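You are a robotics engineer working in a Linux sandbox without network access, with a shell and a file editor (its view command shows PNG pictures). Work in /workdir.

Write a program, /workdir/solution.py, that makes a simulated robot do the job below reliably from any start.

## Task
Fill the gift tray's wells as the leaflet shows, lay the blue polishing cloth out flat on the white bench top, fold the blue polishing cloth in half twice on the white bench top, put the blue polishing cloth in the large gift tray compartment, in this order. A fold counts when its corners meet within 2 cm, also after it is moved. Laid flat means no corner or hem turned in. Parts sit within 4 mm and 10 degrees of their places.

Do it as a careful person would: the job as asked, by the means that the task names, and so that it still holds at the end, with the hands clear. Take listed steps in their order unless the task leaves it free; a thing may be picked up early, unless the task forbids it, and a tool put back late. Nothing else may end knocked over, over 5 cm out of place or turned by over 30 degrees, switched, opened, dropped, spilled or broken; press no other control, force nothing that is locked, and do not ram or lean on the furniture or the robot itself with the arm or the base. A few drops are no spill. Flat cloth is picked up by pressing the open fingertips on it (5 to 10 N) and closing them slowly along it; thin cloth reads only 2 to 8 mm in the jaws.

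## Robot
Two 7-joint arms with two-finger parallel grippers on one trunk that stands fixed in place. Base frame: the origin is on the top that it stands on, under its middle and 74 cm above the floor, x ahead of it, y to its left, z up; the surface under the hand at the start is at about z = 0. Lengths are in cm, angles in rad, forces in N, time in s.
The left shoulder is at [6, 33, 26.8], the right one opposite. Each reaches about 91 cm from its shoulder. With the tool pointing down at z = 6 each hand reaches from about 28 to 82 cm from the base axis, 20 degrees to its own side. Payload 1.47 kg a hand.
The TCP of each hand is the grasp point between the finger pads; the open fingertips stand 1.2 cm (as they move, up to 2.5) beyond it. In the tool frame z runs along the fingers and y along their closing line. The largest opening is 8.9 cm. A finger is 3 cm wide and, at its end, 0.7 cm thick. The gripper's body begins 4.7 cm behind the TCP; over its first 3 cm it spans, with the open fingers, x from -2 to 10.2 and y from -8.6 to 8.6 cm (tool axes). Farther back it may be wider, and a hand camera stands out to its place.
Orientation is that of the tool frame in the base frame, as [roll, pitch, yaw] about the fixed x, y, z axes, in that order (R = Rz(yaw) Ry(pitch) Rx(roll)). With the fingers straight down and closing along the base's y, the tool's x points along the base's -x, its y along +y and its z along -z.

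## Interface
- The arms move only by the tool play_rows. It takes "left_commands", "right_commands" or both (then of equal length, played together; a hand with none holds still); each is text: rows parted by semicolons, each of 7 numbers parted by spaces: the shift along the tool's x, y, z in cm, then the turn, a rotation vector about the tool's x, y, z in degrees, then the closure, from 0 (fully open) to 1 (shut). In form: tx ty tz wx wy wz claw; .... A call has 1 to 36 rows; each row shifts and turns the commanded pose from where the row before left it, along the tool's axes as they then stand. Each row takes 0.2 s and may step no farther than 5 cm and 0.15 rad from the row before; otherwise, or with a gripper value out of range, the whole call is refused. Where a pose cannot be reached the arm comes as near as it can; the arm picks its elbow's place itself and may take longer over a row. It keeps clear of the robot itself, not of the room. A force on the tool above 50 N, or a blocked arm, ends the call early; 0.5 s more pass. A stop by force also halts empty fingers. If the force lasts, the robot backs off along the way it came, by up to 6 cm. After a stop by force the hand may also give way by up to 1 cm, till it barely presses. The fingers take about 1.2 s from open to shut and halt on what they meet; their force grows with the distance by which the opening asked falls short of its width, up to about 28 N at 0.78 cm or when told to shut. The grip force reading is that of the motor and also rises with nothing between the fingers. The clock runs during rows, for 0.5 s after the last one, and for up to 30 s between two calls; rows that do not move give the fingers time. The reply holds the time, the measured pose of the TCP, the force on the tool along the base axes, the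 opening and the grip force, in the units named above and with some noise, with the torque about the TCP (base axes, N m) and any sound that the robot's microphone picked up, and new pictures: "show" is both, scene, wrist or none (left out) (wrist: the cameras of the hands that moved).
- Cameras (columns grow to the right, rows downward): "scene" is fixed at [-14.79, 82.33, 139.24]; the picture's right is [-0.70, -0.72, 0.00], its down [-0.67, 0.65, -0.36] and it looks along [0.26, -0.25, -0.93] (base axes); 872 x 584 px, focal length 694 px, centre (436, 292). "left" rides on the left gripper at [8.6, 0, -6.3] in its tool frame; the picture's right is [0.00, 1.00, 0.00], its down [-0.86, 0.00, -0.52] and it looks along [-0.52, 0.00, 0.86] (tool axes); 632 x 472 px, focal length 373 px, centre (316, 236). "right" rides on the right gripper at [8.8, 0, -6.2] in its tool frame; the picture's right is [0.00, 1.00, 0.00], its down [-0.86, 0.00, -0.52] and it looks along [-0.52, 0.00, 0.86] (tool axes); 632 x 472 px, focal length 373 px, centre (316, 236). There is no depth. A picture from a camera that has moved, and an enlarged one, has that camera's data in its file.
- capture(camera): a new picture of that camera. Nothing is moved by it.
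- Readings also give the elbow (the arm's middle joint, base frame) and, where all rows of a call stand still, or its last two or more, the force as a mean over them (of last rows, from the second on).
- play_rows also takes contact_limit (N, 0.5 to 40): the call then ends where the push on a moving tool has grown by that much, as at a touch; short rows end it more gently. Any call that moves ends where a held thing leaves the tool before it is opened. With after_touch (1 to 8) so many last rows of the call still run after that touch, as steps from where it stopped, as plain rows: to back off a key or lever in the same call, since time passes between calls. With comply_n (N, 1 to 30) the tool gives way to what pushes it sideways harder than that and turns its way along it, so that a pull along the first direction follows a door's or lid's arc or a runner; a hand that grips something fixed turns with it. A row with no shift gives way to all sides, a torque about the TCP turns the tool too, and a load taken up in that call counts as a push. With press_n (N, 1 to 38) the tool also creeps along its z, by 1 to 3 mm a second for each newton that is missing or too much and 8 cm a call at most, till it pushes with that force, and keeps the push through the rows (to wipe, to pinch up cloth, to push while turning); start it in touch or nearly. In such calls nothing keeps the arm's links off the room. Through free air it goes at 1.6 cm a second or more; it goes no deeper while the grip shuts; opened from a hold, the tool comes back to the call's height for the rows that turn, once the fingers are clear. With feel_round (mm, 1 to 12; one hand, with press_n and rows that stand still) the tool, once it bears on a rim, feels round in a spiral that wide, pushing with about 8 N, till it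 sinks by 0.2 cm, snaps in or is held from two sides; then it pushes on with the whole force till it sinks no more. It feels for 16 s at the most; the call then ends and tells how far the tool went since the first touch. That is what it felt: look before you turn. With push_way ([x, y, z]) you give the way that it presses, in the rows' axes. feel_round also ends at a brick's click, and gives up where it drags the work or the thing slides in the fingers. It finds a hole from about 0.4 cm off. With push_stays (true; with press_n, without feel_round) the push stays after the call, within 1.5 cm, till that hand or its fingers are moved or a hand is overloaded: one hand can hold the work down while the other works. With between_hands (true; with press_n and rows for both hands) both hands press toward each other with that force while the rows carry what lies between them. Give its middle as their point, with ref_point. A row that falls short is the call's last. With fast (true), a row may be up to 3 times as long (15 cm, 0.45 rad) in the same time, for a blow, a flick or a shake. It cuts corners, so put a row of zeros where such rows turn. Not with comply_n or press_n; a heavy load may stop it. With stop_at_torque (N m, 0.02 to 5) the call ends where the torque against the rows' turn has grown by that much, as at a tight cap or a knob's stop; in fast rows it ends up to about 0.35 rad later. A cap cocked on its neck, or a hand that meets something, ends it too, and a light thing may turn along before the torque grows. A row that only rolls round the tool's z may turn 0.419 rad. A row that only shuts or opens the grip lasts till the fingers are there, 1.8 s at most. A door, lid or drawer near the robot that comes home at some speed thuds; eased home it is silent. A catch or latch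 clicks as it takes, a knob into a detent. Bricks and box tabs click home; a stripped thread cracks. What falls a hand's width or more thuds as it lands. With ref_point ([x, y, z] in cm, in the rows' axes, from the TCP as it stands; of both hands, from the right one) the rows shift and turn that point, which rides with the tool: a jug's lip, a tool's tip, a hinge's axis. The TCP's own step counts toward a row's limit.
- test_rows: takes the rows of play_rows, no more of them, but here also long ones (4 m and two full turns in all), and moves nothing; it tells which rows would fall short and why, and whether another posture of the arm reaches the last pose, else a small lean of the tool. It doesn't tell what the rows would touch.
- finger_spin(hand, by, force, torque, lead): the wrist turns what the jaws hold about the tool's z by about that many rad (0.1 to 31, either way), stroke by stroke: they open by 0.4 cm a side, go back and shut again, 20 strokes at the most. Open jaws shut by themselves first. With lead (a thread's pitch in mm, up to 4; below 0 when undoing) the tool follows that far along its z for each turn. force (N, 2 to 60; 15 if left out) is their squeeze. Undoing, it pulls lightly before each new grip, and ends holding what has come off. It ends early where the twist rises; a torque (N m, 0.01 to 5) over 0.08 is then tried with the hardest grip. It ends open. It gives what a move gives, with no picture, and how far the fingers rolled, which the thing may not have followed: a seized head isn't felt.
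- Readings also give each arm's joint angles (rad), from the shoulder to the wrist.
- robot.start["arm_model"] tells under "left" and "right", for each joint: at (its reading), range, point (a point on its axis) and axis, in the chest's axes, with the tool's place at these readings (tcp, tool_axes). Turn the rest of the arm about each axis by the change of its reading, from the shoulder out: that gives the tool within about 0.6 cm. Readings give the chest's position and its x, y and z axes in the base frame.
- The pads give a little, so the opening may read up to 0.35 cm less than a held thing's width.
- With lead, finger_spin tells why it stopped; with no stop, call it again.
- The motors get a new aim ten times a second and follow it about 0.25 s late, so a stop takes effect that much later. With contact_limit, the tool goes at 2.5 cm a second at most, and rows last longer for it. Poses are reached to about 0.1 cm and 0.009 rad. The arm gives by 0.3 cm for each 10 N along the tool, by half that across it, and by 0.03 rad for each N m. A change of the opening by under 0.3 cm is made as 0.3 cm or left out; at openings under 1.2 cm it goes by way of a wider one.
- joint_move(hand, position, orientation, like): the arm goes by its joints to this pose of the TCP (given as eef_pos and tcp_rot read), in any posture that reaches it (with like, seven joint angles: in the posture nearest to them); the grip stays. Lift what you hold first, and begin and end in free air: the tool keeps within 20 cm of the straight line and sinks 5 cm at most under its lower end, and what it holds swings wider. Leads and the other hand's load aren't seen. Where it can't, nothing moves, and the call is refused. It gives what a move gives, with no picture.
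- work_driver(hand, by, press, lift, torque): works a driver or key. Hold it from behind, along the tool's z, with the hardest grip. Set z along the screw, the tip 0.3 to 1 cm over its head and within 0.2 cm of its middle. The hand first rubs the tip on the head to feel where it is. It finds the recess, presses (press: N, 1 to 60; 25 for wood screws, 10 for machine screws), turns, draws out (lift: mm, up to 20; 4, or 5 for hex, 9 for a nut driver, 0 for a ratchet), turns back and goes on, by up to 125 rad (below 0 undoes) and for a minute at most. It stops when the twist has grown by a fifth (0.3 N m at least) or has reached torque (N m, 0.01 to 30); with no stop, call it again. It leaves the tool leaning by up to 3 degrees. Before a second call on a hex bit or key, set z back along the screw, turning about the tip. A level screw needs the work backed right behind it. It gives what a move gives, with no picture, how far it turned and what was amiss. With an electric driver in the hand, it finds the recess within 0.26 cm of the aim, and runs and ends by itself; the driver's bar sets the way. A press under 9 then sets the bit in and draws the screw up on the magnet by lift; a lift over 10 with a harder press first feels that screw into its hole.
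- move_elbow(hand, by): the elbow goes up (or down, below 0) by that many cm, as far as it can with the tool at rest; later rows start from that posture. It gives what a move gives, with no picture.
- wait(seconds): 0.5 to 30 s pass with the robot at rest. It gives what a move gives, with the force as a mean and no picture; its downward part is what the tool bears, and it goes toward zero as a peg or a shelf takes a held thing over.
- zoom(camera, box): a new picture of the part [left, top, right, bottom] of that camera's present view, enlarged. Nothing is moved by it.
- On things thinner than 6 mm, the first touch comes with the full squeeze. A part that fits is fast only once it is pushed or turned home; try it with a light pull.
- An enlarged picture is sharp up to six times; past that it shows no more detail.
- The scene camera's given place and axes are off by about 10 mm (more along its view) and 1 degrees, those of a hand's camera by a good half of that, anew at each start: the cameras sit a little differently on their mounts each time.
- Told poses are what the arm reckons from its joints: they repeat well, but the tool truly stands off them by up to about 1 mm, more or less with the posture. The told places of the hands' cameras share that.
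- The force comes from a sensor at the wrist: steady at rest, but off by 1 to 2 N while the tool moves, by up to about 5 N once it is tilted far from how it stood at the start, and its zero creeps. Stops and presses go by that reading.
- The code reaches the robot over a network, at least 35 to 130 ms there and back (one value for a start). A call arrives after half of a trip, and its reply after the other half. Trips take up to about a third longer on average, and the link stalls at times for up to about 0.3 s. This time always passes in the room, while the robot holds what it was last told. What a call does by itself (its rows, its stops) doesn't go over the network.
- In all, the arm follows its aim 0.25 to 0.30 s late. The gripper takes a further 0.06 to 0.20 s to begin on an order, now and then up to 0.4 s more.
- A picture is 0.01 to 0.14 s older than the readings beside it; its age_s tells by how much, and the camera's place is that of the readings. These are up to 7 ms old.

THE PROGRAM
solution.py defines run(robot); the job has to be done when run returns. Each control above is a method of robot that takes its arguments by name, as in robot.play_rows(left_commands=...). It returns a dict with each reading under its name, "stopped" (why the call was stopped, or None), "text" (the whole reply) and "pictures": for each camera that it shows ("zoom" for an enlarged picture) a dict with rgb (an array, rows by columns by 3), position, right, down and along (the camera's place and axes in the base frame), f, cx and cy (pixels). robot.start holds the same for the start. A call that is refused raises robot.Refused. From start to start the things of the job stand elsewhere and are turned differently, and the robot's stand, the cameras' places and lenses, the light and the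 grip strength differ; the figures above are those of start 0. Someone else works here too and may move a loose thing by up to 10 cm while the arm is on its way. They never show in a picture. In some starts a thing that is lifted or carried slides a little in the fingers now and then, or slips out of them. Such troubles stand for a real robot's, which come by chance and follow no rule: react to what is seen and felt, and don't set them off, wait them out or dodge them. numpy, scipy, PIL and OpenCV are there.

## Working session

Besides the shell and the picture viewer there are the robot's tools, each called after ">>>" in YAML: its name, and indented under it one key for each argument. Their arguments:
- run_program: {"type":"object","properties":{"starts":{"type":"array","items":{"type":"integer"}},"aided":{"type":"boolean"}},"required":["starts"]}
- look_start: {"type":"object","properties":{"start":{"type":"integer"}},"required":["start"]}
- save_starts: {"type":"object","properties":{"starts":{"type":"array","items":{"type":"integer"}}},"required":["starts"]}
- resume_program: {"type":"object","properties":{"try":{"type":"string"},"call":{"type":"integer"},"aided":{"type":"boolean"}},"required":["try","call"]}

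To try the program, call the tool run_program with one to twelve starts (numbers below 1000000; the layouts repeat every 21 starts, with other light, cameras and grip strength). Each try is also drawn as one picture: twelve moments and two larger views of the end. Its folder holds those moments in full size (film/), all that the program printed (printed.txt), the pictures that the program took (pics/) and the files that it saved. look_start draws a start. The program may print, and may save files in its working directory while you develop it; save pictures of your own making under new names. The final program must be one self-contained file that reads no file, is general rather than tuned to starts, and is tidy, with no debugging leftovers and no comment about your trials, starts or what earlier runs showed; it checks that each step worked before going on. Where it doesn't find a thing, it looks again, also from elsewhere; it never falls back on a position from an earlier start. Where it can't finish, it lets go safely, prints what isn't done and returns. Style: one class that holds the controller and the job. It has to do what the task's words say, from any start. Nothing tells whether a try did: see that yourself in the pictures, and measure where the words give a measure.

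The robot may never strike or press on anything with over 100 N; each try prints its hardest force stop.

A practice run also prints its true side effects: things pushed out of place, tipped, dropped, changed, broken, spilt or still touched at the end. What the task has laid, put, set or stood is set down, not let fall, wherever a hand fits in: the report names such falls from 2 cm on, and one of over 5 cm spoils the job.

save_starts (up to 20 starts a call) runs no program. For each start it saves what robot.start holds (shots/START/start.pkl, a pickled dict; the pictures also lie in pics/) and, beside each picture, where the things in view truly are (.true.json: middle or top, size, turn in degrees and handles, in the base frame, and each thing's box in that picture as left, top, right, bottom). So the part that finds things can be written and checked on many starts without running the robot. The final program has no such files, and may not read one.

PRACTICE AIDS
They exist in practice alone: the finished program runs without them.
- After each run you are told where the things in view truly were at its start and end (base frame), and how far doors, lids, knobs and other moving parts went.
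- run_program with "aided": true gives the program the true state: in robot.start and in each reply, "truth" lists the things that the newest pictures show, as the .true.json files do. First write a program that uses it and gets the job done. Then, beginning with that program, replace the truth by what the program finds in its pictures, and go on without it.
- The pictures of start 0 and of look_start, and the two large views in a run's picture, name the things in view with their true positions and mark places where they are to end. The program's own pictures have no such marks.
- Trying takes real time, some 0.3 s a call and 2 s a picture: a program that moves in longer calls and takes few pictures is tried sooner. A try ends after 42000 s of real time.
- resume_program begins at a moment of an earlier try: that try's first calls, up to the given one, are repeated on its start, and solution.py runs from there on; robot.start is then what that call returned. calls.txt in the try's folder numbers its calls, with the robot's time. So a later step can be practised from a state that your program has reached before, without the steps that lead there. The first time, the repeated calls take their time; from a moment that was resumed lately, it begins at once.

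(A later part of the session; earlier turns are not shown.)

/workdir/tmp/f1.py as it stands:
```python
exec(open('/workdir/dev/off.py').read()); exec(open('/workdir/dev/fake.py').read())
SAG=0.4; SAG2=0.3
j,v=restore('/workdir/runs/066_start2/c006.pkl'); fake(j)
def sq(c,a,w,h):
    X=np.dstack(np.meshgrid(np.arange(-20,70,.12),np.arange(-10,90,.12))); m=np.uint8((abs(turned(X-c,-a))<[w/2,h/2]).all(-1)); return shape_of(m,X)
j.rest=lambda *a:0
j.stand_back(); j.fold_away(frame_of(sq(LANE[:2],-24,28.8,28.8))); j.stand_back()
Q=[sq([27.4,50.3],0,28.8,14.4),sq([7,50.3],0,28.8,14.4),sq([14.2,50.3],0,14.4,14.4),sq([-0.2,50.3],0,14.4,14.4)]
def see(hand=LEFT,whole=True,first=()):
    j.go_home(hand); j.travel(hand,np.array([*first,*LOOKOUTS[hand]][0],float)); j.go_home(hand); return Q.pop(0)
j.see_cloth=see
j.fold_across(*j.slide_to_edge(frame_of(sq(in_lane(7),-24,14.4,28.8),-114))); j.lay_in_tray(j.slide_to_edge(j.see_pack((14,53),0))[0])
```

```bash
cd /workdir && cat src/60_cloth.py
```

```text
    # ------------------------------------------------------------------ handling cloth

    def see_cloth(self, hand=LEFT, whole=True, first=()):
        """The cloth's shape, from as many views as it takes to see some or the whole of it."""
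        known, cloth = 0, None
        self.go_home(hand)
        for view in self.look_from(hand, np.array([*first, *LOOKOUTS[hand]], float)):
            cells, places = cloth_cells(view)
            known = np.where(known == 0, np.sign(cells), known)
            mask = largest_patch(cv2.morphologyEx(np.uint8(known > 0), cv2.MORPH_OPEN, np.ones((3, 3))))
            unseen = (cv2.dilate(mask, np.ones((9, 9))) > 0) & cv2.erode(np.uint8(known == 0), np.ones((3, 3)))
            cloth = shape_of(mask, places) if mask.sum() > 3000 else None
            if cloth and not (whole and unseen.any()):
                break
        self.go_home(hand)
        if cloth is None:
            raise RuntimeError("the cloth wasn't found")
        return cloth

    def tips(self, hand):
        """The hand's pose, with the place of its shut fingertips for that of the TCP."""
        pose = self.pose(hand)
        return np.r_[pose[:3] + fingertip(0.2) * axes_of(pose)[:, 2], pose[3:]]

    def steer(self, hands, waypoints, step=2.5, opening=None):
        """Lead the fingertips through waypoints (one per hand in each), turning and leaning the wrists as the room demands."""
        def rated(tips):
            poses = [[tip_pose(tip, max(tip[2], 0.1 + 0.025 * length(tip[4:])), tip[3], tip[4:], opening or self.width(hand))
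                      for hand, tip in zip(hands, pair)] for pair in tips]
            paths = dict(zip(hands, self.steps([np.array([*map(self.pose, hands)]), *np.array(poses)], step).swapaxes(0, 1)))
            margins = self.margins(paths, opening)
            cost = (np.maximum(0.4 - margins, 0) ** 2).sum() + 0.01 * abs(tips - waypoints).sum()
            return SimpleNamespace(tips=tips, paths=paths, cost=cost, least=margins.min())

        best = rated(np.array(waypoints))
        for _ in range(400):
            if best.least > 0:
                break
            tips = best.tips.copy()
            tips[self.random.integers(len(tips)), self.random.integers(len(hands)), 3:] += self.random.normal(0, [2, 4, 4])
            best = min(best, rated(tips), key=lambda option: option.cost)
        if best.least < -0.8:
            raise RuntimeError("no room to move the cloth")
        self.follow(best.paths, opening)

    def touch_down(self, tips, yaws, depth, opening, stroke, hover=4.5):
        """Set the fingertips on tips of the cloth, the inner finger this deep in, with room for an inward stroke."""
        ways = {}
        for hand, tip in tips.items():
            inward = toward(tip.inward)
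            xy = tip.xy + (depth - opening / 2) * inward
            lows = [self.unwound(hand, tip_pose(xy, 0.9, tip.inward + turn, width=opening)) for turn in (-90, 90, -100, -110, -70)]
            plans = [[tip_pose(xy, hover, low[3], low[4:] + lean, opening), low, shifted(low, stroke * inward, -0.7)]
                     for low in lows for lean in [(0, 0), (-12, 0), (-22, 4), (9, -5)]]
            costs = [abs(wrap(low[3] - yaws[hand])) / 30 + abs(wrap(low[3] - tip.inward, 90)) / 10 for _, low, _ in plans]
            ways[hand] = self.best_way(hand, plans, opening, costs=np.array(costs), least=-0.7)[:2]
            self.travel(hand, ways[hand][0], opening)
        self.play({hand: np.linspace(*way, int(1.6 * hover))[1:] for hand, way in ways.items()}, contact_limit=4)
        self.play({hand: np.linspace(way[1], shifted(way[1], z=-1.5), 6) for hand, way in ways.items()}, contact_limit=3)

    def pinch(self, spots, opening, sweep):
        """Press on the bench and close the fingers slowly, moving inward by this share of what they close."""
        openings = np.r_[[opening] * 3, np.arange(opening, 1.1, -0.4), 0, 0, 0]
        sweeps = sweep * (opening - np.r_[opening, openings[:-1]])
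        self.play({hand: [shifted(self.pose(hand), by * toward(spot.inward)) for by in sweeps] for hand, spot in spots.items()},
                  openings, press_n=8)
        return self.holds_cloth(spots)

    def bite(self, tips, yaws, depth=3.3, hover=4.5):
        """Pinch up the very edge of the cloth: the outer finger sweeps it against the inner.

        Tells whether all hands hold some; if not, all let go again.
        """
        opening = depth + 1.3
        self.touch_down(tips, yaws, depth, opening, opening / 2, hover)
        if self.pinch(tips, opening, 0.5):
            return True
        self.lay_edge({hand: tip.inward + 180 for hand, tip in tips.items()})
        return False

    def holds_cloth(self, hands):
        return min(map(self.width, hands)) > 0.08

    def lift_off(self, hands):
        """Raise the fingers, leaning the wrists homeward and so away from the sill."""
        starts = {hand: self.tips(hand) for hand in hands}
        self.steer(hands, [[pose_at(start, max(z, start[2]), start[3], start[4:] + lean * unit(HOME[hand][:2] - start[:2]))
                            for hand, start in starts.items()] for z, lean in [(1.5, 0), (2.5, 10), (5.0, 18)]])

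    def lay_edge(self, outwards):
        """Let go of the tips and nudge them over outward, then stroke out the crease that the pinch has left."""
        starts = {hand: self.tips(hand) for hand in outwards}
        self.play({hand: [self.pose(hand)] * 2 for hand in outwards}, 4.0)
        self.steer(outwards, [[pose_at(starts[hand][:2] + out * toward(way), z, starts[hand][3]) for hand, way in outwards.items()]
                              for out, z in [(2.5, 1.3), (2.5, 2.0), (-1.5, 2.0)]], 0.8)
        with suppress(RuntimeError):
            self.stroke({hand: SimpleNamespace(xy=starts[hand][:2] + 3.8 * toward(way), inward=way + 180) for hand, way in outwards.items()})
        self.lift_off(outwards)

    def stroke(self, tips, depth=6.0):
        """Hold the cloth down with the inner finger while the outer one, opening, skims over the tip."""
        openings = np.r_[[1.3] * 5, np.arange(1.3, depth + 0.5, 0.4), [depth + 0.5] * 3]
        asides, paths = np.array([0, 3, -3, 6, -6]), {}
        for hand, tip in tips.items():
            inward, yaw = toward(tip.inward), self.pose(hand)[3]
            ways = [[tip_pose(tip.xy + (depth - opening / 2) * inward, z, yaw + wrap(tip.inward + 90 - yaw, 180),
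                              turned([np.degrees(0.25 / (opening + 0.7)), aside], tip.inward), opening)
                     for z, opening in [(1.6, 1.3), (0.75, 1.3), *((0.35, opening) for opening in openings)]] for aside in asides]
            paths[hand] = self.best_way(hand, ways, 4.0, costs=0.5 * abs(asides), least=-0.7)
        self.follow({hand: [*np.linspace(self.pose(hand), path[0], 6), *np.linspace(*path[:2], 4)] for hand, path in paths.items()}, 1.3)
        self.play({hand: path[2:] for hand, path in paths.items()}, openings, press_n=4)

    def release(self, hands):
        self.play({hand: [self.pose(hand)] for hand in hands}, 4.5)
        self.lift_off(hands)

    # ------------------------------------------------------------------ spreading the cloth

    @staticmethod
    def abreast(along, z, apart, yaws, splay=0.0, back=0.0):
        """Fingertip poses side by side in the lane, with yaws counted from it and the wrists leaning apart and back."""
        middle = min(0.0, 12 - apart / 2) * (along > 0)
        return [pose_at(in_lane(along, middle + side * apart / 2), z, LANE[2] + yaw, turned([-back, side * splay], LANE[2]))
                for side, yaw in zip(SIDE.values(), yaws)]

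    def hands_apart(self):
        return length(self.tips(LEFT)[:3] - self.tips(RIGHT)[:3])

    def hang(self, yaws, most):
        """Lift the cloth over the near end of the lane and draw it taut, this far at most. Gives its width there."""
        apart = np.clip(self.hands_apart() - 3, 17.0, 20.0)
        lift = [[raised(self.tips(hand), 3.0) for hand in SIDE], self.abreast(-7, 14, apart, yaws, 20)]
        self.steer(SIDE, lift * (self.tips(LEFT)[2] < 14).item() + [self.abreast(-16, 29, apart, yaws, 30)])
        for hand in SIDE:
            if self.twist(hand) > 0.9:
                self.now.update(self.robot.move_elbow(hand=hand, by=30))
        way, gains = toward(LANE[2] + 90), np.arange(0.0, (most - apart) / 2, 0.2)
        taut = self.play({hand: [shifted(self.pose(hand), SIDE[hand] * gain * way) for gain in gains] for hand in SIDE}, contact_limit=2.0)
        if not self.holds_cloth(SIDE):
            raise RuntimeError("the cloth slipped out of the fingers")
        return self.hands_apart() - 1.0 * taut

    def draw_out(self, cloth):
        """Let the cloth hang from one tip and lay it out lengthwise, so that a corner trails behind."""
        tips = [tip_of(cloth, cloth.outline @ toward(angle)) for angle in range(0, 360, 30)]
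        tips.sort(key=lambda tip: max(0, abs(length(tip.xy - SHOULDER[LEFT][:2]) - 33) - 9) - length(tip.xy - cloth.middle) + self.random.normal())
        self.travel(RIGHT, PARKED)
        for tip in tips:
            with suppress(RuntimeError):
                self.bite({LEFT: tip}, {LEFT: -120}, hover=7.5)
                break
        if self.opening[LEFT] > 0:
            raise RuntimeError("the cloth couldn't be pinched")
        yaw = LANE[2] - 70
        self.steer([LEFT], [[raised(self.tips(LEFT), 9)], [pose_at((31, 37), 42, yaw)], [pose_at((30, 6), 42, yaw)]], 3.5)
        self.steer([LEFT], [[pose_at(xy, z, yaw)] for xy, z in [((30, 9), 36), ((32, 42), 4), ((32.5, 48), 1)]])

    def take_trailing_corner(self, hand, yaw, depths, reach):
        for depth in depths:
            cloth = self.see_cloth(hand, whole=False)
            if self.bite({hand: tip_of(cloth, reach(cloth.outline))}, {hand: yaw}, depth, 6.0):
                return
        raise RuntimeError("a corner of the cloth couldn't be pinched")

    def lay_by_hem(self, hanging=(-90, -90), landing=(-45, -135)):
        """With two neighbouring corners in hand, let the cloth hang and lay it down the lane."""
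        apart = self.hang(hanging, 26.0)
        way = [(-14, 26, 0, 30), (-9, 22, 0, 30), (0, 12, 0.25, 25), (7, 5, 0.7, 12), (10.8, 2, 1, 0)]
        self.steer(SIDE, [self.abreast(along, z, apart - share, np.add(hanging, share * np.subtract(landing, hanging)), splay)
                          for along, z, share, splay in way])
        self.lay_edge({hand: LANE[2] + yaw + 90 for hand, yaw in zip(SIDE, landing)})

    def open_out(self, cloth):
        """Find two neighbouring corners by letting the cloth hang, and lay it out from them.

        Hung from any point, its lowest point is a corner; hung from both, it is a neighbour of that corner.
        """
        self.draw_out(cloth)
        self.take_trailing_corner(RIGHT, -10, (3.5, 4.2, 4.9), lambda outline: length(outline - self.tips(LEFT)[:2]))
        yaws = (-70, -160)
        apart = self.hang(yaws, 29.0)
        self.steer(SIDE, [self.abreast(along, z, apart, yaws, splay, back)
                          for along, z, splay, back in [(-15, 20, 25, 0), (1, 7, 10, 10), (14, 1, 0, 20)]])
        self.release([LEFT])
        self.take_trailing_corner(LEFT, LANE[2] - 90, (3.3, 3.8, 4.4), lambda outline: -outline @ toward(LANE[2]))
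        self.lay_by_hem((-90, -215), (-45, -235))

    def stand_back(self):
        """Lay any cloth that is held down the lane, and go home."""
        holding = [hand for hand in SIDE if self.opening[hand] == 0]
        if any(self.tips(hand)[2] > 4 for hand in holding):
            ends = dict(zip(SIDE, self.abreast(9, 2, np.clip(self.hands_apart() - 2, 17, 24), (-70, -130))))
            self.steer(holding, [[ends[hand] for hand in holding]])
        if holding:
            self.release(holding)
        low = [hand for hand in SIDE if self.tips(hand)[2] < 3.0]
        if low:
            self.lift_off(low)
        for hand in (RIGHT, LEFT):
            self.go_home(hand)

    def lay_again(self, cloth):
        """Take the two near corners, which trailed last time, and lay the cloth out from them."""
        corners = {hand: corner_flaw(cloth, tip.inward + 180, 1.5) for hand, tip in zip(SIDE, corners_of(cloth)[:1:-1])}
        if self.bite(corners, {hand: LANE[2] - 90 - 45 * SIDE[hand] for hand in SIDE}):
            self.lay_by_hem()

    @contextmanager
    def hand_at(self, hand, flaw):
        """Bring a hand in low from the middle of the lane, so as to pass under the sill, and take it back the same way."""
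        self.go_home(OTHER[hand])
        if self.twist(hand) > 0.7:
            self.go_home(hand)
        hub, start, end = in_lane(-1.5), *(flaw.xy + inside * toward(flaw.inward) for inside in (7.7, 3.0))
        stops = [(xy, z, lean_to_reach(xy) * (hand == LEFT)) for xy, z in [(hub, 4), (hub, 2), (start, 1), (end, 0)]]
        yaws = [self.unwound(hand, pose_at(start, 0, flaw.inward + turn))[3] for turn in (-90, 90)]
        above = self.best_way(hand, [[tip_pose(xy, z, yaw, lean) for xy, z, lean in stops] for yaw in yaws], 1.3)[0]
        self.travel(hand, above, 1.3)
        way = [[pose_at(hub, 2.4, above[3])], [pose_at(start, 2.0, above[3], stops[2][2])]]
        self.steer([hand], way)
        try:
            yield
        finally:
            self.steer([hand], [*way[::-1], [pose_at(hub, 5.0, above[3], 18 * unit(HOME[hand][:2] - hub))]], opening=1.3)

    def stroke_out(self, hand, flaw):
        """Unroll a flap that lies on top of the cloth, or as much of it as the fingers span."""
        self.stroke({hand: SimpleNamespace(xy=flaw.xy + max(0, 2 * flaw.lack - 6.6) * toward(flaw.inward), inward=flaw.inward)}, 8.3)
        self.steer([hand], [[raised(self.tips(hand), 2.9)]])

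    def smooth_hems(self, cloth):
        """Stroke each turned-in hem of the opened cloth for as long as that helps. Gives its new shape."""
        for turn in (0, 90, -90):
            before = np.inf
            while cloth.area > 0.8 * CLOTH_SIDE ** 2:
                flaws = hem_flaws(cloth, turn)
                lack = sum(flaw.lack for flaw in flaws)
                if not 0 < lack < 0.75 * before:
                    break
                for flaw in flaws:
                    hand = RIGHT if max(flaw.xy + 4 * toward(flaw.inward)) < 30 else LEFT
                    with suppress(RuntimeError), self.hand_at(hand, flaw):
                        self.stroke_out(hand, flaw)
                self.stand_back()
                before, cloth = lack, self.see_cloth()
        return cloth

    def along_diagonal(self, corner, places, opening=None):
        """Lead the left fingertips, closing along a corner's diagonal, through places of [depth, height] on it."""
        yaw = self.pose(LEFT)[3] + wrap(corner.inward + 90 - self.pose(LEFT)[3], 180)
        spots = [(corner.xy + depth * toward(corner.inward), z) for depth, z in places]
        self.steer([LEFT], [[pose_at(xy, z, yaw, lean_to_reach(xy))] for xy, z in spots], 1.2, opening)

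    def see_corner(self, corner):
        """Look at a corner from close by: across its tip for what it lacks, and from farther in for the tip's height."""
        sights = []
        for depth in (3.0, 0.4):
            self.along_diagonal(corner, [(corner.lack + depth, 2.3)] * 2, 7.5)
            view = self.look(LEFT)
            cells, places = top_view(view, view.blue * view.clear, self.pose(LEFT)[:2], 7, 0.0, 0.05)
            mask = largest_patch(cv2.morphologyEx(np.uint8(cells > 0.15), cv2.MORPH_OPEN, np.ones((3, 3))))
            if not mask.any():
                raise RuntimeError("the cloth's corner wasn't where it had been seen")
            seen = corner_flaw(shape_of(mask, places), corner.inward + 180)
            sights.append([seen.xy @ toward(seen.inward) + seen.lack, view.origin[:2] @ toward(seen.inward)])
        parallax, baseline = np.diff(sights, axis=0)[0]
        seen.height = view.origin[2] * parallax / max(parallax - baseline, 1.0)
        return seen

    def uncurl(self, corner):
        """Take a raised tip by its faces and turn it over like a page, which bends its crease the other way."""
        depth = np.interp(corner.lack, [1.1, 2.0], [0.3, 1.6])
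        self.along_diagonal(corner, [(depth, 2.3)] * 4 + [(depth, 0.6)], 3.4)
        openings = np.r_[np.arange(3.4, 1.1, -0.4), 0, 0, 0]
        sweeps = 1.7 - np.r_[3.4, openings[:-1]] / 2
        self.play({LEFT: [shifted(self.pose(LEFT), by * toward(corner.inward)) for by in sweeps]}, openings)
        if self.holds_cloth([LEFT]):
            self.along_diagonal(corner, [(3, 2), (10, 2.4), *[(11, 0.5)] * 3, (10, 2.4), (3, 2), (2.2, 1.6)])
        self.grip(LEFT, 3.4)
        self.along_diagonal(corner, [(2.2, 2.3)])

    def sharpen(self, corner, most, highest):
        """Stroke out a turned corner and uncurl a raised one. Tells whether its lack and height end within these bounds."""
        corner.height = 0.0
        with suppress(RuntimeError), self.hand_at(LEFT, corner):
            corner = self.see_corner(corner)
            for _ in range(3):
                before = corner.lack
                if corner.lack > (1.35 if corner.height > 0.75 else 0.85):
                    self.stroke_out(LEFT, corner)
                    corner = self.see_corner(corner)
                if corner.lack < 2.2 and corner.height > min(highest, np.interp(corner.lack, [0.3, 0.75], [1.7, 0.75])):
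                    self.uncurl(corner)
                    corner = self.see_corner(corner)
                if corner.lack > before - 0.15:
                    break
        return corner.lack < most and corner.height < highest

    def fold_reach(self, frame):
        """How far from the flat cloth's middle the left hand has room to pinch it for the fold; None if it has none."""
        for reach in self.fold_grips[0] - np.array([0.0, 0.7, 1.4]):
            pinch = tip_pose(frame.middle + turned([0, reach], frame.heading), 0.2, frame.heading - 90)
            if self.margin({LEFT: [pinch, pinch]}, 4.0) > 0.2:
                return reach
        return None

    def lies_flat(self, cloth, tolerance):
        """Whether the cloth lies square and at its full size in the lane, with room for the hands to fold it."""
        frame = frame_of(cloth)
        lack = max([frame.stray - 1.0, *(flaw.lack for turn in (0, 90, 180, 270) for flaw in hem_flaws(cloth, turn))])
        in_place = length(frame.middle - LANE[:2]) < 5.0 and self.fold_reach(frame) is not None
        return in_place and lack < tolerance + 0.6 and frame.skew < 2.2

    def finish_off(self, cloth, tolerance):
        """Put right the hems and corners of the opened cloth. Tells whether it then lies flat."""
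        cloth = self.smooth_hems(cloth)
        left, right = corners_of(cloth)[:2]
        corners = [corner_flaw(cloth, heading(left.xy - right.xy) + turn) for turn in (-45, -135, 45, 135)]
        # The near corners have to lie the lower, since they are drawn over the bench in the fold.
        return (all([self.sharpen(corner, tolerance + 0.15, tolerance + 1.0) for corner in corners[:2]])
                and self.lies_flat(self.see_cloth(), tolerance)
                and all(self.sharpen(corner, tolerance, tolerance + 0.25) for corner in corners[2:]))

    def spread_cloth(self):
        """Work the cloth until it lies flat in the lane, and give its frame."""
        layings = 0
        for tolerance in self.tolerances:
            self.stand_back()
            cloth = self.see_cloth()
            if cloth.area > 0.8 * CLOTH_SIDE ** 2:
                flat = self.finish_off(cloth, tolerance)
                self.stand_back()
                cloth = self.see_cloth()
                if flat and self.lies_flat(cloth, tolerance):
                    return frame_of(cloth)
            corners = corners_of(cloth)
            opened = cloth.area > 0.49 * CLOTH_SIDE ** 2 and length(corners[2].xy - corners[3].xy) > 18
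            layings = layings + 1 if opened and layings < (9 if cloth.area > 0.9 * CLOTH_SIDE ** 2 else 3) else 0
            try:
                (self.lay_again if layings else self.open_out)(cloth)
            except RuntimeError:
                layings *= 3
        raise RuntimeError("the cloth couldn't be laid flat")
```

```bash
cd /workdir && cat src/70_fold.py; cat dev/dbg.py; cat dev/e39.py
```

```text
    # ------------------------------------------------------------------ folding and stowing the cloth

    def fold_lengthwise(self, frame):
        """Pinch up the cloth along its middle so that it hangs double, and draw it down with its hems trailing."""
        way = heading([1, -1, -1, 1] @ frame.corners) - 90
        reaches = {LEFT: self.fold_reach(frame), RIGHT: -self.fold_grips[0]}
        apart = reaches[LEFT] - reaches[RIGHT]
        spots = {hand: SimpleNamespace(xy=frame.middle + turned([0.17, reach], way), inward=way) for hand, reach in reaches.items()}
        self.touch_down(spots, dict.fromkeys(SIDE, way - 90), 2.0, 4.0, 0.0)
        if not self.pinch(spots, 4.0, 0.0) or max(map(self.width, SIDE)) > 0.38:
            self.play({hand: [self.pose(hand)] * 14 for hand in SIDE}, np.linspace(0.0, 5.0, 14).clip(1.3, 4.4), press_n=8)
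            self.fold_grips.reverse()
            raise RuntimeError("the cloth's middle couldn't be pinched into a single pleat")
        self.steer(SIDE, [[raised(self.tips(hand), 3.0) for hand in SIDE], self.abreast(4, 10, apart, (-90, -90), 5)], 1.8)
        arc = [(9.5, 14.5, 8, 14), (8.5, 13, 8, 13), (3.5, 11.6, 8, 10), (-1.5, 10, 8, 10), (-5.3, 7, 10, 15), (-8, 3.5, 15, 17), (-9.3, 1.2, 17, 20)]
        self.steer(SIDE, [self.abreast(along, z, apart, (-90, -90), splay, back) for along, z, splay, back in arc], 1.5)
        self.slip_off(SIDE, -toward(LANE[2]), 1.0)

    def slide(self, *places):
        """Press on the folded cloth and slide it through places of [x, y, heading of its leading side]."""
        def pressing(x, y, lead):
            lean = np.interp(length([x, y] - SHOULDER[LEFT][:2]), [15, 28], [25, 0])
            return tip_pose((x, y), 0.3 + 1.5 * np.sin(np.radians(lean)), lead - 270, lean * toward(lead - 90), 5.0)

        flat = self.steps([pose_at(place, 0, place[2]) for place in [*places[:1] * 4, *places]], 2.0, 5.0)
        path = np.array([pressing(*pose[[0, 1, 3]]) for pose in flat])
        if self.margin({LEFT: path}, 5.0) < -0.7:
            raise RuntimeError("no room to slide the cloth")
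        self.travel(LEFT, shifted(path[0], z=2.0), 5.0)
        self.lower(LEFT, path[0][2] - 0.6, 3, 0.25)
        self.play({LEFT: shifted(path, z=self.pose(LEFT)[2] - path[0][2])}, press_n=7)
        self.play({LEFT: [shifted(self.pose(LEFT), z=z) for z in (0.7, 1.5, 1.5, 1.5)]})
        self.lift_off([LEFT])

    def see_folded(self, folds, about, xy=None):
        """The frame of the cloth, which should lie folded so many times, lengthwise along about this heading."""
        close = [pose_at(np.add(xy, [0, aside]), 32, -90, (0, lean)) for aside, lean in [(7, -10), (11, 0)] if xy is not None]
        frame = frame_of(self.see_cloth(first=close), about)
        if frame.stray > 2.5 or abs(frame.sides - CLOTH_SIDE / np.array([2, folds, 2, folds])).max() > 2.5:
            raise RuntimeError("the cloth isn't folded neatly")
        return frame

    def slide_to_edge(self, frame):
        """Slide the folded cloth between the arm's foot and the tray, till its frame's near side overhangs the bench.

        Gives the middles of that side and of the opposite one.
        """
        foot = SHOULDER[LEFT][1] + 6.3
        y = min(foot + 11.0, (foot + min(self.on_tray([-16.25, -10.0])[1], self.on_tray([-5.0, -10.0])[1])) / 2)
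        size = frame.sides[1::2].mean()
        for tried in range(6):
            far, way = frame.corners[:2].mean(0), toward(frame.heading)
            spot, goal = np.r_[far - (size - 7) * way, frame.heading + 180], [FRONT_EDGE_X - OVERHANG + 7, y, 180]
            if (abs(spot - goal) < np.array([0.5, 1.5, 5]) * (1 + tried / 4)).all():
                return far - size * way, far
            places = [[31, 38, 95], [22, y - 6, 140], [17, y - 2, 165], [13, y, 180]] if spot[0] > 27 else [goal]
            self.slide(spot, *places)
            frame = self.see_folded(round(CLOTH_SIDE / size), 0, (places[-1][0] + size / 2 - 4, y))
        raise RuntimeError("the cloth couldn't be slid to the edge")

    def take_overhang(self, y):
        """Grip the overhanging cloth by its faces, flat enough to clamp all its layers. Gives the place of the grip."""
        def beside(out, aside, z, lean):
            return tip_pose((FRONT_EDGE_X - out, y + aside), z, -90, (-lean, 0))

        self.travel(LEFT, beside(7.5, 0, 8, 60), 6.0)
        for aside, z in [(0, 0.1), (-1.2, -0.6), (0.8, 0.7), (-2.3, 0.1), (-0.5, -0.9)]:
            self.move(LEFT, beside(7.5, aside, 1.0, 78))
            self.play({LEFT: self.steps([self.pose(LEFT), beside(0.7, aside, z, 78)], 1.0)}, contact_limit=4)
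            self.grip(LEFT, 0.0, 6)
            self.grip(LEFT, 0.0, 2)
            if self.holds_cloth([LEFT]) and self.width(LEFT) < 0.6:
                return self.tips(LEFT)[:2]
            self.grip(LEFT, 6.0)
        self.move(LEFT, beside(7.5, 0, 1.0, 78), beside(7.5, 0, 8, 60))
        raise RuntimeError("the overhanging cloth couldn't be gripped")

    def fold_across(self, near, far):
        """Lay the doubled cloth's overhanging end on its other end."""
        start = self.take_overhang(near[1] + CORNER_SIDE)
        change = far + (start - near) * [-1, 1] - [0.65, 0] - start
        arc = [(0.06, 3.5, -60), (0.24, 8, -35), (0.5, 9.5, -5), (0.8, 7.3, 22), (1, 3.8, 40), (1, 1.6, 45)]
        self.steer([LEFT], [[pose_at(start + share * change, z, -90, (lean, 1.5 * z - 2))] for share, z, lean in arc], 1.8)
        self.slip_off([LEFT], toward(0), 1.0)
        self.pat(far + [[-1.8, 0], [-1.8, 5.2]])

    def slip_off(self, hands, out, rise):
        """Open the leaning hands a little, and draw their lower fingers out from under the cloth."""
        ways = []
        for pose in map(self.pose, hands):
            across = axes_of(pose)[:, 1]
            freed = pose + np.r_[0.9 * np.sign(across[2]) * across, 0, 0, 0]
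            ways.append([pose, pose, freed, freed, shifted(freed, 3.2 * out, rise), shifted(freed, 4.2 * out, 5.5)])
        self.follow(dict(zip(hands, self.steps(np.swapaxes(ways, 0, 1), 0.7).swapaxes(0, 1))), 1.8)

    def pat(self, places):
        """Press the folded cloth's layers together at these places."""
        for xy in places:
            above = tip_pose(xy, 5.0, -90)
            self.travel(LEFT, above, 1.3)
            self.lower(LEFT, above[2] - 4.7, 3, 0.3)
            self.move(LEFT, above)

    def lay_in_tray(self, near):
        """Lift the cloth by its overhanging back, and draw it down into the compartment with its corners trailing."""
        y = self.take_overhang(near[1] + CORNER_SIDE)[1]
        self.move(LEFT, tip_pose((-3, y), 6, -90, (-55, 0)), tip_pose((2, y + 3), 14, -90, (-20, 14)), pose_at((7, 62), 21, -90), step=2.5)
        out = toward(self.tray[2] + 180)
        arc = [(8, 1, 18.5, 0), (9.3, 1, 13.6, 0), (8.8, 1, 12.3, 0), (5, 0.8, 11.4, 5), (1, 0.4, 10.2, 20),
               (-3, -0.1, 7.6, 35), (-5.4, -0.5, 4.5, 38), (-6, -0.7, 2, 38)]
        way = [tip_pose(self.on_tray(COMPARTMENT + [x, y - near[1] + aside]), z, self.tray[2] - 90, lean * out) for x, aside, z, lean in arc]
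        self.move(LEFT, way[0])
        self.move(LEFT, *way[1:], step=1.5)
        self.slip_off([LEFT], out, 3.0)
        self.pat(self.on_tray(COMPARTMENT + [[-6.3, -4], [-6.3, 4], [4, 4.7]]))


import pickle as _pk, time as _tm, sys as _sys, traceback as _tb
np.set_printoptions(precision=2, suppress=True, linewidth=200)
_log = open('log.txt', 'w')
def LOG(*a): print(*a, file=_log, flush=True)
class Spy:
    def __init__(s, robot):
        s.r = robot; s.start = robot.start; s.Refused = robot.Refused; s.n = 0; s.st = dict(robot.start); s.truth = robot.start.get('truth'); s.t0 = _tm.time(); s.job = None
    def __getattr__(s, name):
        f = getattr(s.r, name)
        def call(**k):
            who = '>'.join(x.name for x in _tb.extract_stack()[-7:-1] if x.name not in ('g', 'play', 'follow', 'run', '<module>', 'main', '_run_module_as_main', '_run_code', '<lambda>', '<listcomp>'))
            if _tm.time()-s.t0 > CAP: raise TimeoutError('cap')
            r = f(**k); s.n += 1
            s.truth = r.get('truth', s.truth)
            if name in ('capture', 'zoom'):
                pic = list(r['pictures'].values())[0]
                _pk.dump({**{a: b for a, b in pic.items() if a != 'rgb'}, 'cam': k['camera'], 'truth': s.truth, 'who': who, 'job': {a: b for a, b in vars(s.job).items() if a not in ('robot', 'now')} if s.job else None,
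                          'png': cv2.imencode('.png', pic['rgb'])[1], 'st': {a: b for a, b in s.st.items() if a not in ('pictures', 'truth')}}, open(f'c{s.n:03d}.pkl', 'wb'))
                LOG(f'#{s.n} cap {k["camera"]} {who}')
                if 'see_cloth' in who: s.cloth()
            else:
                s.st.update(r)
                hands = [h for h in ('left', 'right') if h+'_commands' in k or k.get('hand') == h]
                for h in hands:
                    LOG(f"#{s.n} [{_tm.time()-s.t0:.0f}s t={s.st['t']:.0f}] {who} {h[0]} {pose_of(s.st[h+'_eef_pos'], Rotation.from_euler('xyz', s.st[h+'_tcp_rot']).as_matrix())} z={s.st[h+'_eef_pos'][2]} F={np.array(s.st[h+'_contact_force'])} M={np.array(s.st[h+'_moment'])*100} w={s.st[h+"_width"]},g={s.st[h+'_grip_force']} q3,7={s.st[h+'_joint angles'][2]:.1f},{s.st[h+'_joint angles'][6]:.1f}")
                for h in hands if s.job else []:
                    a = sweep(h, s.st[h+'_joint angles'], [pose_of(s.st[h+'_eef_pos'], Rotation.from_euler('xyz', s.st[h+'_tcp_rot']).as_matrix())], 1, [])
                    d = (box_distance(a.centres, *SILL)-a.radii).min()
                    if d < 0.35: LOG('    !! NEAR SILL %.2f' % d, h, who[-30:])
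                for l in r['text'].split('\n'):
                    if not l.startswith(('t:', 'left_', 'right_', 'chest', 'head pan', 'stops so', 'hardest', 'truth')) and ('joints allow' not in l or 'out of reach' in l) and 'push on the' not in l and 'as much as was asked' not in l: LOG('    !!', l.replace("out of reach, approached as far as the arm can", "OOR")[:250])
            return r
        return call
    def things(s, name): return [t for t in s.truth or [] if name in t['name']]
    def cloth(s):
        for t in s.things('polishing cloth'): LOG('CLOTH', t['own_corners'], 'open', t['lies_open'], 'top', t['top_z']); return np.array(t['own_corners'])
def begin(robot):
    spy = Spy(robot); j = GiftPacker(spy); spy.job = j
    for h in SHOULDER:
        if robot.start[h+'_grip_force'] > 5: j.opening[h] = 0.0
    j.clutter['shirt'] = [(20, -8, 11, 11)]
    return spy, j
def trace(*names):
    def wrapm(name):
        f = getattr(GiftPacker, name)
        def g(*a, **k):
            r = f(*a, **k)
            def fmt(v):
                if isinstance(v, SimpleNamespace): return '{'+' '.join(f'{a}={fmt(b)}' for a, b in vars(v).items() if np.size(b) < 13)+'}'
                if isinstance(v, (list, tuple)): return '['+' '.join(map(fmt, v))+']'
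                return f'{v:.2f}' if isinstance(v, (float, np.floating)) else str(v).replace('\n', '')
            LOG('   =', name, fmt(r), a[0].tray if name in ('track_tray', 'calibrate') else '')
            return r
        setattr(GiftPacker, name, g)
    for n in names: wrapm(n)
def guarded(f):
    def run(robot):
        try: f(robot)
        except Exception as e: LOG('FAIL', _tb.format_exc()); print('FAIL', repr(e))
    return run
def snap(*names):
    def wrapm(name):
        f = getattr(GiftPacker, name)
        def g(j, hands, *a, **k):
            r = f(j, hands, *a, **k)
            for h in hands: j.robot.capture(camera=h)
            return r
        setattr(GiftPacker, name, g)
    for n in names: wrapm(n)
def watch(*names):
    play = GiftPacker.play
    def g(j, paths, *a, **k):
        r = play(j, paths, *a, **k); st = [x.name for x in _tb.extract_stack()]
        if any(all(p in st for p in n.split('>')) for n in names) and 'travel' not in st and 'touch_down' not in st:
            for h in paths: j.robot.capture(camera=h)
            j.robot.cloth()
        return r
    g.__code__ = g.__code__.replace(co_name='g'); GiftPacker.play = g
_fo = frame_of
def frame_of(cloth, *a):
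    f = _fo(cloth, *a)
    if hasattr(cloth, 'told'): return f
    cloth.told = 1; LOG('FRAME area %.2f' % (cloth.area/28.7**2), 'mid', f.middle, 'h %.0f' % f.heading, 'sides', f.sides, 'skew %.1f stray %.1f' % (f.skew, f.stray), 'blunt', length(cloth.outline-f.corners[:,None]).min(1)); return f
class suppress:
    def __init__(s, *e): s.e = e
    def __enter__(s): pass
    def __exit__(s, t, e, tb):
        if t and issubclass(t, s.e): return True
def short(j, f):
    C = j.robot.cloth(); out = []
    for c in f.corners:
        i = length(C[:,:2]-c).argmin(); out.append('c%d %.1f z%.1f' % (i, (c-C[i,:2]) @ unit(c-f.middle), C[i,2]))
    LOG('SHORT', ' | '.join(out))
class RuntimeError(RuntimeError):
    def __init__(s, *a): super().__init__(*a); LOG('    !! RAISE', *a, '>'.join(x.name for x in _tb.extract_stack()[-6:-1] if x.name != 'g'))
_sm = GiftPacker.stroke_out
def _smooth(j, h, flaw): LOG('SMOOTH %d %.1f' % (round(wrap(flaw.inward+180-LANE[2])/45)*45, flaw.lack)); _sm(j, h, flaw)
GiftPacker.stroke_out = _smooth
_sc = GiftPacker.see_corner
def _seec(j, c):
    r = _sc(j, c); C = j.robot.cloth(); t = ''
    if C is not None: i = length(C[:,:2]-r.xy).argmin(); d = turned(C[i,:2]-r.xy, -r.inward); t = 'c%d in %.1f lat %.1f z %.1f' % (i, *d, C[i,2])
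    LOG('CORNER %d lack %.2f h %.1f' % (round(wrap(c.inward+180-LANE[2])/45)*45, r.lack, r.height), t); return r
GiftPacker.see_corner = _seec
_uc = GiftPacker.uncurl
def _unc(j, c): LOG('UNCURL'); _uc(j, c)
GiftPacker.uncurl = _unc
_ft = find_tray
def find_tray(v): r = _ft(v); LOG('TRAY', r); return r
CAP = 6000
_fw = GiftPacker.fill_wells
GiftPacker.fill_wells = lambda j: (_fw(j), LOG('FILLED', j.filled))
_fl = GiftPacker.fold_lengthwise
GiftPacker.fold_lengthwise = lambda j, f: (short(j, f), _fl(j, f))
@guarded
def run(robot):
    s, j = begin(robot); j.clutter = {}
    trace('hang', 'bite'); watch('fold_lengthwise>steer', 'fold_across>slip_off', 'fold_across>steer', 'lay_in_tray>move')
    j.work(); print('DONE')
```

```bash
cd /workdir && cat dev/fv.py; python3 dev/fv.py '105_*'; python3 dev/f1.py '105_*'; python3 dev/pv.py '105_*'
```

```text
import glob,re,sys,json,numpy as np,pickle
# corner positions (layer order bottom..top) relative to their mean, in packet axes: u = away from the back, v = left of it
for f in sorted(glob.glob(f'/workdir/runs/{sys.argv[1]}/log.txt')):
    L=open(f).read().split('\n'); who=''; rec={}; order=None
    for l in L:
        if l.startswith('#'): who=l
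        if l.startswith('SHORT'): order=[int(x) for x in re.findall(r'c(\d)',l)]; order=[order[i] for i in (2,1,0,3)]; rec={}; stow=False
        if l.startswith('CLOTH') and order:
            C=np.array(json.loads(l[6:].split(' open')[0]))[order]
            if 'lay_in_tray' in who: stow=True
            if 'see_folded' in who: rec['tray' if stow else 'bench']=C
    if not rec: continue
    tr=pickle.load(open(sorted(glob.glob(f[:-7]+'c*.pkl'))[-1],'rb'))['job']['tray']
    out=[]
    for k,C in rec.items():
        a=np.radians(tr[2]) if k=='tray' else 0; d=(C[:,:2]-C[:,:2].mean(0))@np.array([[np.cos(a),-np.sin(a)],[np.sin(a),np.cos(a)]])
        out.append(k+' u '+' '.join('%4.1f'%x for x in d[:,0])+' v '+' '.join('%4.1f'%x for x in d[:,1])+' z '+' '.join('%.1f'%x for x in C[:,2]))
    print(f.split('start')[-1][:-8],''.join('hs'[i%2] for i in order),' | '.join(out))
75 hshs bench u  0.1  0.5 -0.1 -0.4 v -0.1  0.0  0.2 -0.1 z 0.1 0.1 0.8 0.8 | tray u -0.7  0.6  0.1  0.0 v  0.4 -0.4  0.2 -0.3 z 0.6 0.6 1.2 1.3
76 shsh bench u -0.1  0.3 -0.2  0.0 v -0.1  0.1  0.4 -0.4 z 0.5 0.7 1.2 1.4 | tray u -0.2  0.2  0.3 -0.3 v  0.2  0.4 -0.2 -0.4 z 0.8 1.1 1.9 1.7
79 shsh bench u -0.5  0.2  0.2  0.0 v  0.2  0.2  0.1 -0.6 z 0.4 0.5 1.0 1.3 | tray u -0.6  0.5  0.6 -0.5 v  0.1  0.5 -0.3 -0.4 z 0.9 1.0 1.4 1.8
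80 shsh bench u  0.1  0.1 -0.2 -0.1 v -0.4  0.3  0.0  0.0 z 0.1 0.1 0.7 1.0 | tray u -0.3  0.0  0.4 -0.1 v  0.0  0.6 -0.4 -0.3 z 0.7 0.8 1.1 1.1
81 shsh bench u -0.2 -0.0 -0.2  0.5 v  0.1  0.1  0.0 -0.4 z 0.1 0.1 0.8 1.2 | tray u -1.4  0.6  0.4  0.4 v  0.4 -0.0 -0.2 -0.1 z 0.6 0.6 1.2 1.5
82 shsh bench u -0.8 -0.0  0.0  0.8 v  0.0  0.0  0.5 -0.6 z 0.1 0.1 0.8 0.7 | tray u -1.0  0.3  0.4  0.3 v -0.2 -0.0  0.2  0.1 z 0.6 0.6 1.1 1.2
84 shsh bench u -0.3  0.2 -0.1  0.2 v -0.2 -0.1  0.4 -0.0 z 0.1 0.1 0.7 1.0 | tray u -0.7  0.1  0.5  0.1 v  0.3  0.2 -0.3 -0.1 z 0.6 0.6 1.2 1.3
85 shsh bench u -0.7  0.3 -0.4  0.7 v -0.0 -0.5  0.6 -0.0 z 0.1 0.1 0.7 0.7 | tray u -1.3  1.1  0.2 -0.1 v  0.4 -0.5 -0.2  0.3 z 0.6 0.6 1.3 1.3
86 shsh bench u -0.3  0.5 -0.4  0.2 v  0.2  0.2  0.1 -0.5 z 0.1 0.5 1.0 0.7 | tray u -1.1  0.6  0.4  0.1 v  0.4  0.3 -0.3 -0.3 z 0.6 0.8 1.2 1.2
75  0.28 w0.21 len29.1  0.08 w0.23 len29.0 | N-F left [-1.4  0.5] right [-0.1  0.2] short [0.0, 0.4, 0.0, 0.5]
76  0.07 w0.21 len29.3  0.02 w0.21 len29.2 | N-F left [-0.6  1.6] right [-0.5  0.8] short [1.0, 0.2, -0.1, 0.9]
79  0.39 w0.2 len29.6  0.15 w0.35 len28.9 | N-F left [-0.8  0.5] right [-0.1  1.4] short [0.3, 0.4, -0.0, 0.4]
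80  0.61 w0.21 len29.8 -0.01 w0.28 len29.2 | N-F left [-0.8  1. ] right [-1.4  0.4] short [0.4, -0.1, 0.1, 1.8]
81  0.29 w0.2 len29.3 -0.04 w0.2 len29.0 | N-F left [-0.4  1.4] right [ 0.3 -0.3] short [0.5, 1.6, 0.1, -0.1]
82  0.41 w0.2 len29.5 -0.01 w0.2 len28.5 | N-F left [-1.4  1.5] right [-0.   0.8] short [0.2, 0.2, 0.0, 0.5]
84  0.33 w0.21 len29.8  0.14 w0.24 len28.4 | N-F left [-0.5  1.1] right [-0.1  1. ] short [0.4, -0.4, 0.1, 0.6]
85  0.29 w0.23 len29.6  0.08 w0.23 len28.4 | N-F left [-0.6  1.5] right [0.2 1.2] short [0.5, -0.2, -0.2, 0.3]
86  0.27 w0.23 len28.5  0.22 w0.23 len28.4 | N-F left [-0.9  0.5] right [0.3 1.6] short [0.1, -0.1, 0.1, 0.7]
105_75 n 7 hshs  0.4/0.3  0.2/0.6  0.3/0.3  0.1/0.2 u -0.7  0.6  0.1  0.0 v  0.4 -0.4  0.2 -0.3 z 0.6 0.6 1.2 1.3 G 1.1 1.6
105_76 n 4 shsh  0.1/0.1 -0.0/0.1  0.6/0.1  0.4/0.5 u -0.2  0.2  0.3 -0.3 v  0.2  0.4 -0.2 -0.4 z 0.8 1.1 1.9 1.7 G 1.0 1.3
105_79 n 4 shsh  0.4/0.1 -0.6/1.6  0.4/0.7  0.3/0.2 u -0.6  0.5  0.6 -0.5 v  0.1  0.5 -0.3 -0.4 z 0.9 1.0 1.4 1.8 G 1.3 1.5
105_80 n 4 shsh  0.1/0.1 -0.1/0.1  0.7/0.7  1.0/0.1 u -0.3  0.0  0.4 -0.1 v  0.0  0.6 -0.4 -0.3 z 0.7 0.8 1.1 1.1 G 1.0 1.1
105_81 n 2 shsh  0.4/0.7  1.1/1.0  0.4/0.8 -0.0/0.1 u -1.4  0.6  0.4  0.4 v  0.4 -0.0 -0.2 -0.1 z 0.6 0.6 1.2 1.5 G 1.4 2.1
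105_82 n 2 shsh  0.5/0.7  0.6/0.6  0.5/0.5  0.0/0.1 u -1.0  0.3  0.4  0.3 v -0.2 -0.0  0.2  0.1 z 0.6 0.6 1.1 1.2 G 1.7 1.5
105_84 n 2 shsh  0.6/0.7  0.2/0.1  0.4/0.7 -0.0/0.4 u -0.7  0.1  0.5  0.1 v  0.3  0.2 -0.3 -0.1 z 0.6 0.6 1.2 1.3 G 1.1 1.5
105_85 n 2 shsh  0.5/0.5  0.2/0.1  0.5/0.8 -0.0/0.2 u -1.3  1.1  0.2 -0.1 v  0.4 -0.5 -0.2  0.3 z 0.6 0.6 1.3 1.3 G 1.5 2.6
105_86 n 2 shsh  0.4/0.3  9.0/9.0  0.4/0.7  0.0/0.1 u -1.1  0.6  0.4  0.1 v  0.4  0.3 -0.3 -0.3 z 0.6 0.8 1.2 1.2 G 1.1 1.7
```

```bash
cd /workdir && ls runs/105_start77 | head -5; grep -n "RAISE\|FAIL\|FILLED\|!!" runs/105_start77/log.txt | cut -c1-220 | head -40; tail -30 runs/105_start77/log.txt | cut -c1-250
```

```text
c004.pkl
c007.pkl
c010.pkl
c013.pkl
c016.pkl
132:FILLED {0, 1, 2, 3, 4, 5}
180:    !! RAISE no clear way for the left hand take_trailing_corner>see_cloth>go_home>travel>route
185:    !! RAISE no clear way for the left hand spread_cloth>stand_back>go_home>travel>route
186:    !! RAISE no clear way for the left hand spread_cloth>stand_back>go_home>travel>route
187:    !! RAISE no clear way for the left hand spread_cloth>stand_back>go_home>travel>route
188:    !! RAISE no clear way for the left hand spread_cloth>stand_back>go_home>travel>route
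189:FAIL Traceback (most recent call last):
    !! RAISE no clear way for the left hand spread_cloth>stand_back>go_home>travel>route
    !! RAISE no clear way for the left hand spread_cloth>stand_back>go_home>travel>route
    !! RAISE no clear way for the left hand spread_cloth>stand_back>go_home>travel>route
FAIL Traceback (most recent call last):
  File "solution.py", line 1574, in run
    try: f(robot)
         ~^^^^^^^
  File "solution.py", line 1635, in run
    j.work(); print('DONE')
    ~~~~~~^^
  File "solution.py", line 1501, in work
    self.pack_cloth()
    ~~~~~~~~~~~~~~~^^
  File "solution.py", line 1478, in pack_cloth
    frame = self.spread_cloth()
  File "solution.py", line 1340, in spread_cloth
    self.stand_back()
    ~~~~~~~~~~~~~~~^^
  File "solution.py", line 1212, in stand_back
    self.go_home(hand)
    ~~~~~~~~~~~~^^^^^^
  File "solution.py", line 674, in go_home
    self.travel(hand, home)
    ~~~~~~~~~~~^^^^^^^^^^^^
  File "solution.py", line 667, in travel
    way = self.route(hand, goal, self.width(hand) if opening is None else opening, ignore)
  File "solution.py", line 663, in route
    raise RuntimeError(f"no clear way for the {hand} hand")
<run_path>.RuntimeError: no clear way for the left hand
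```

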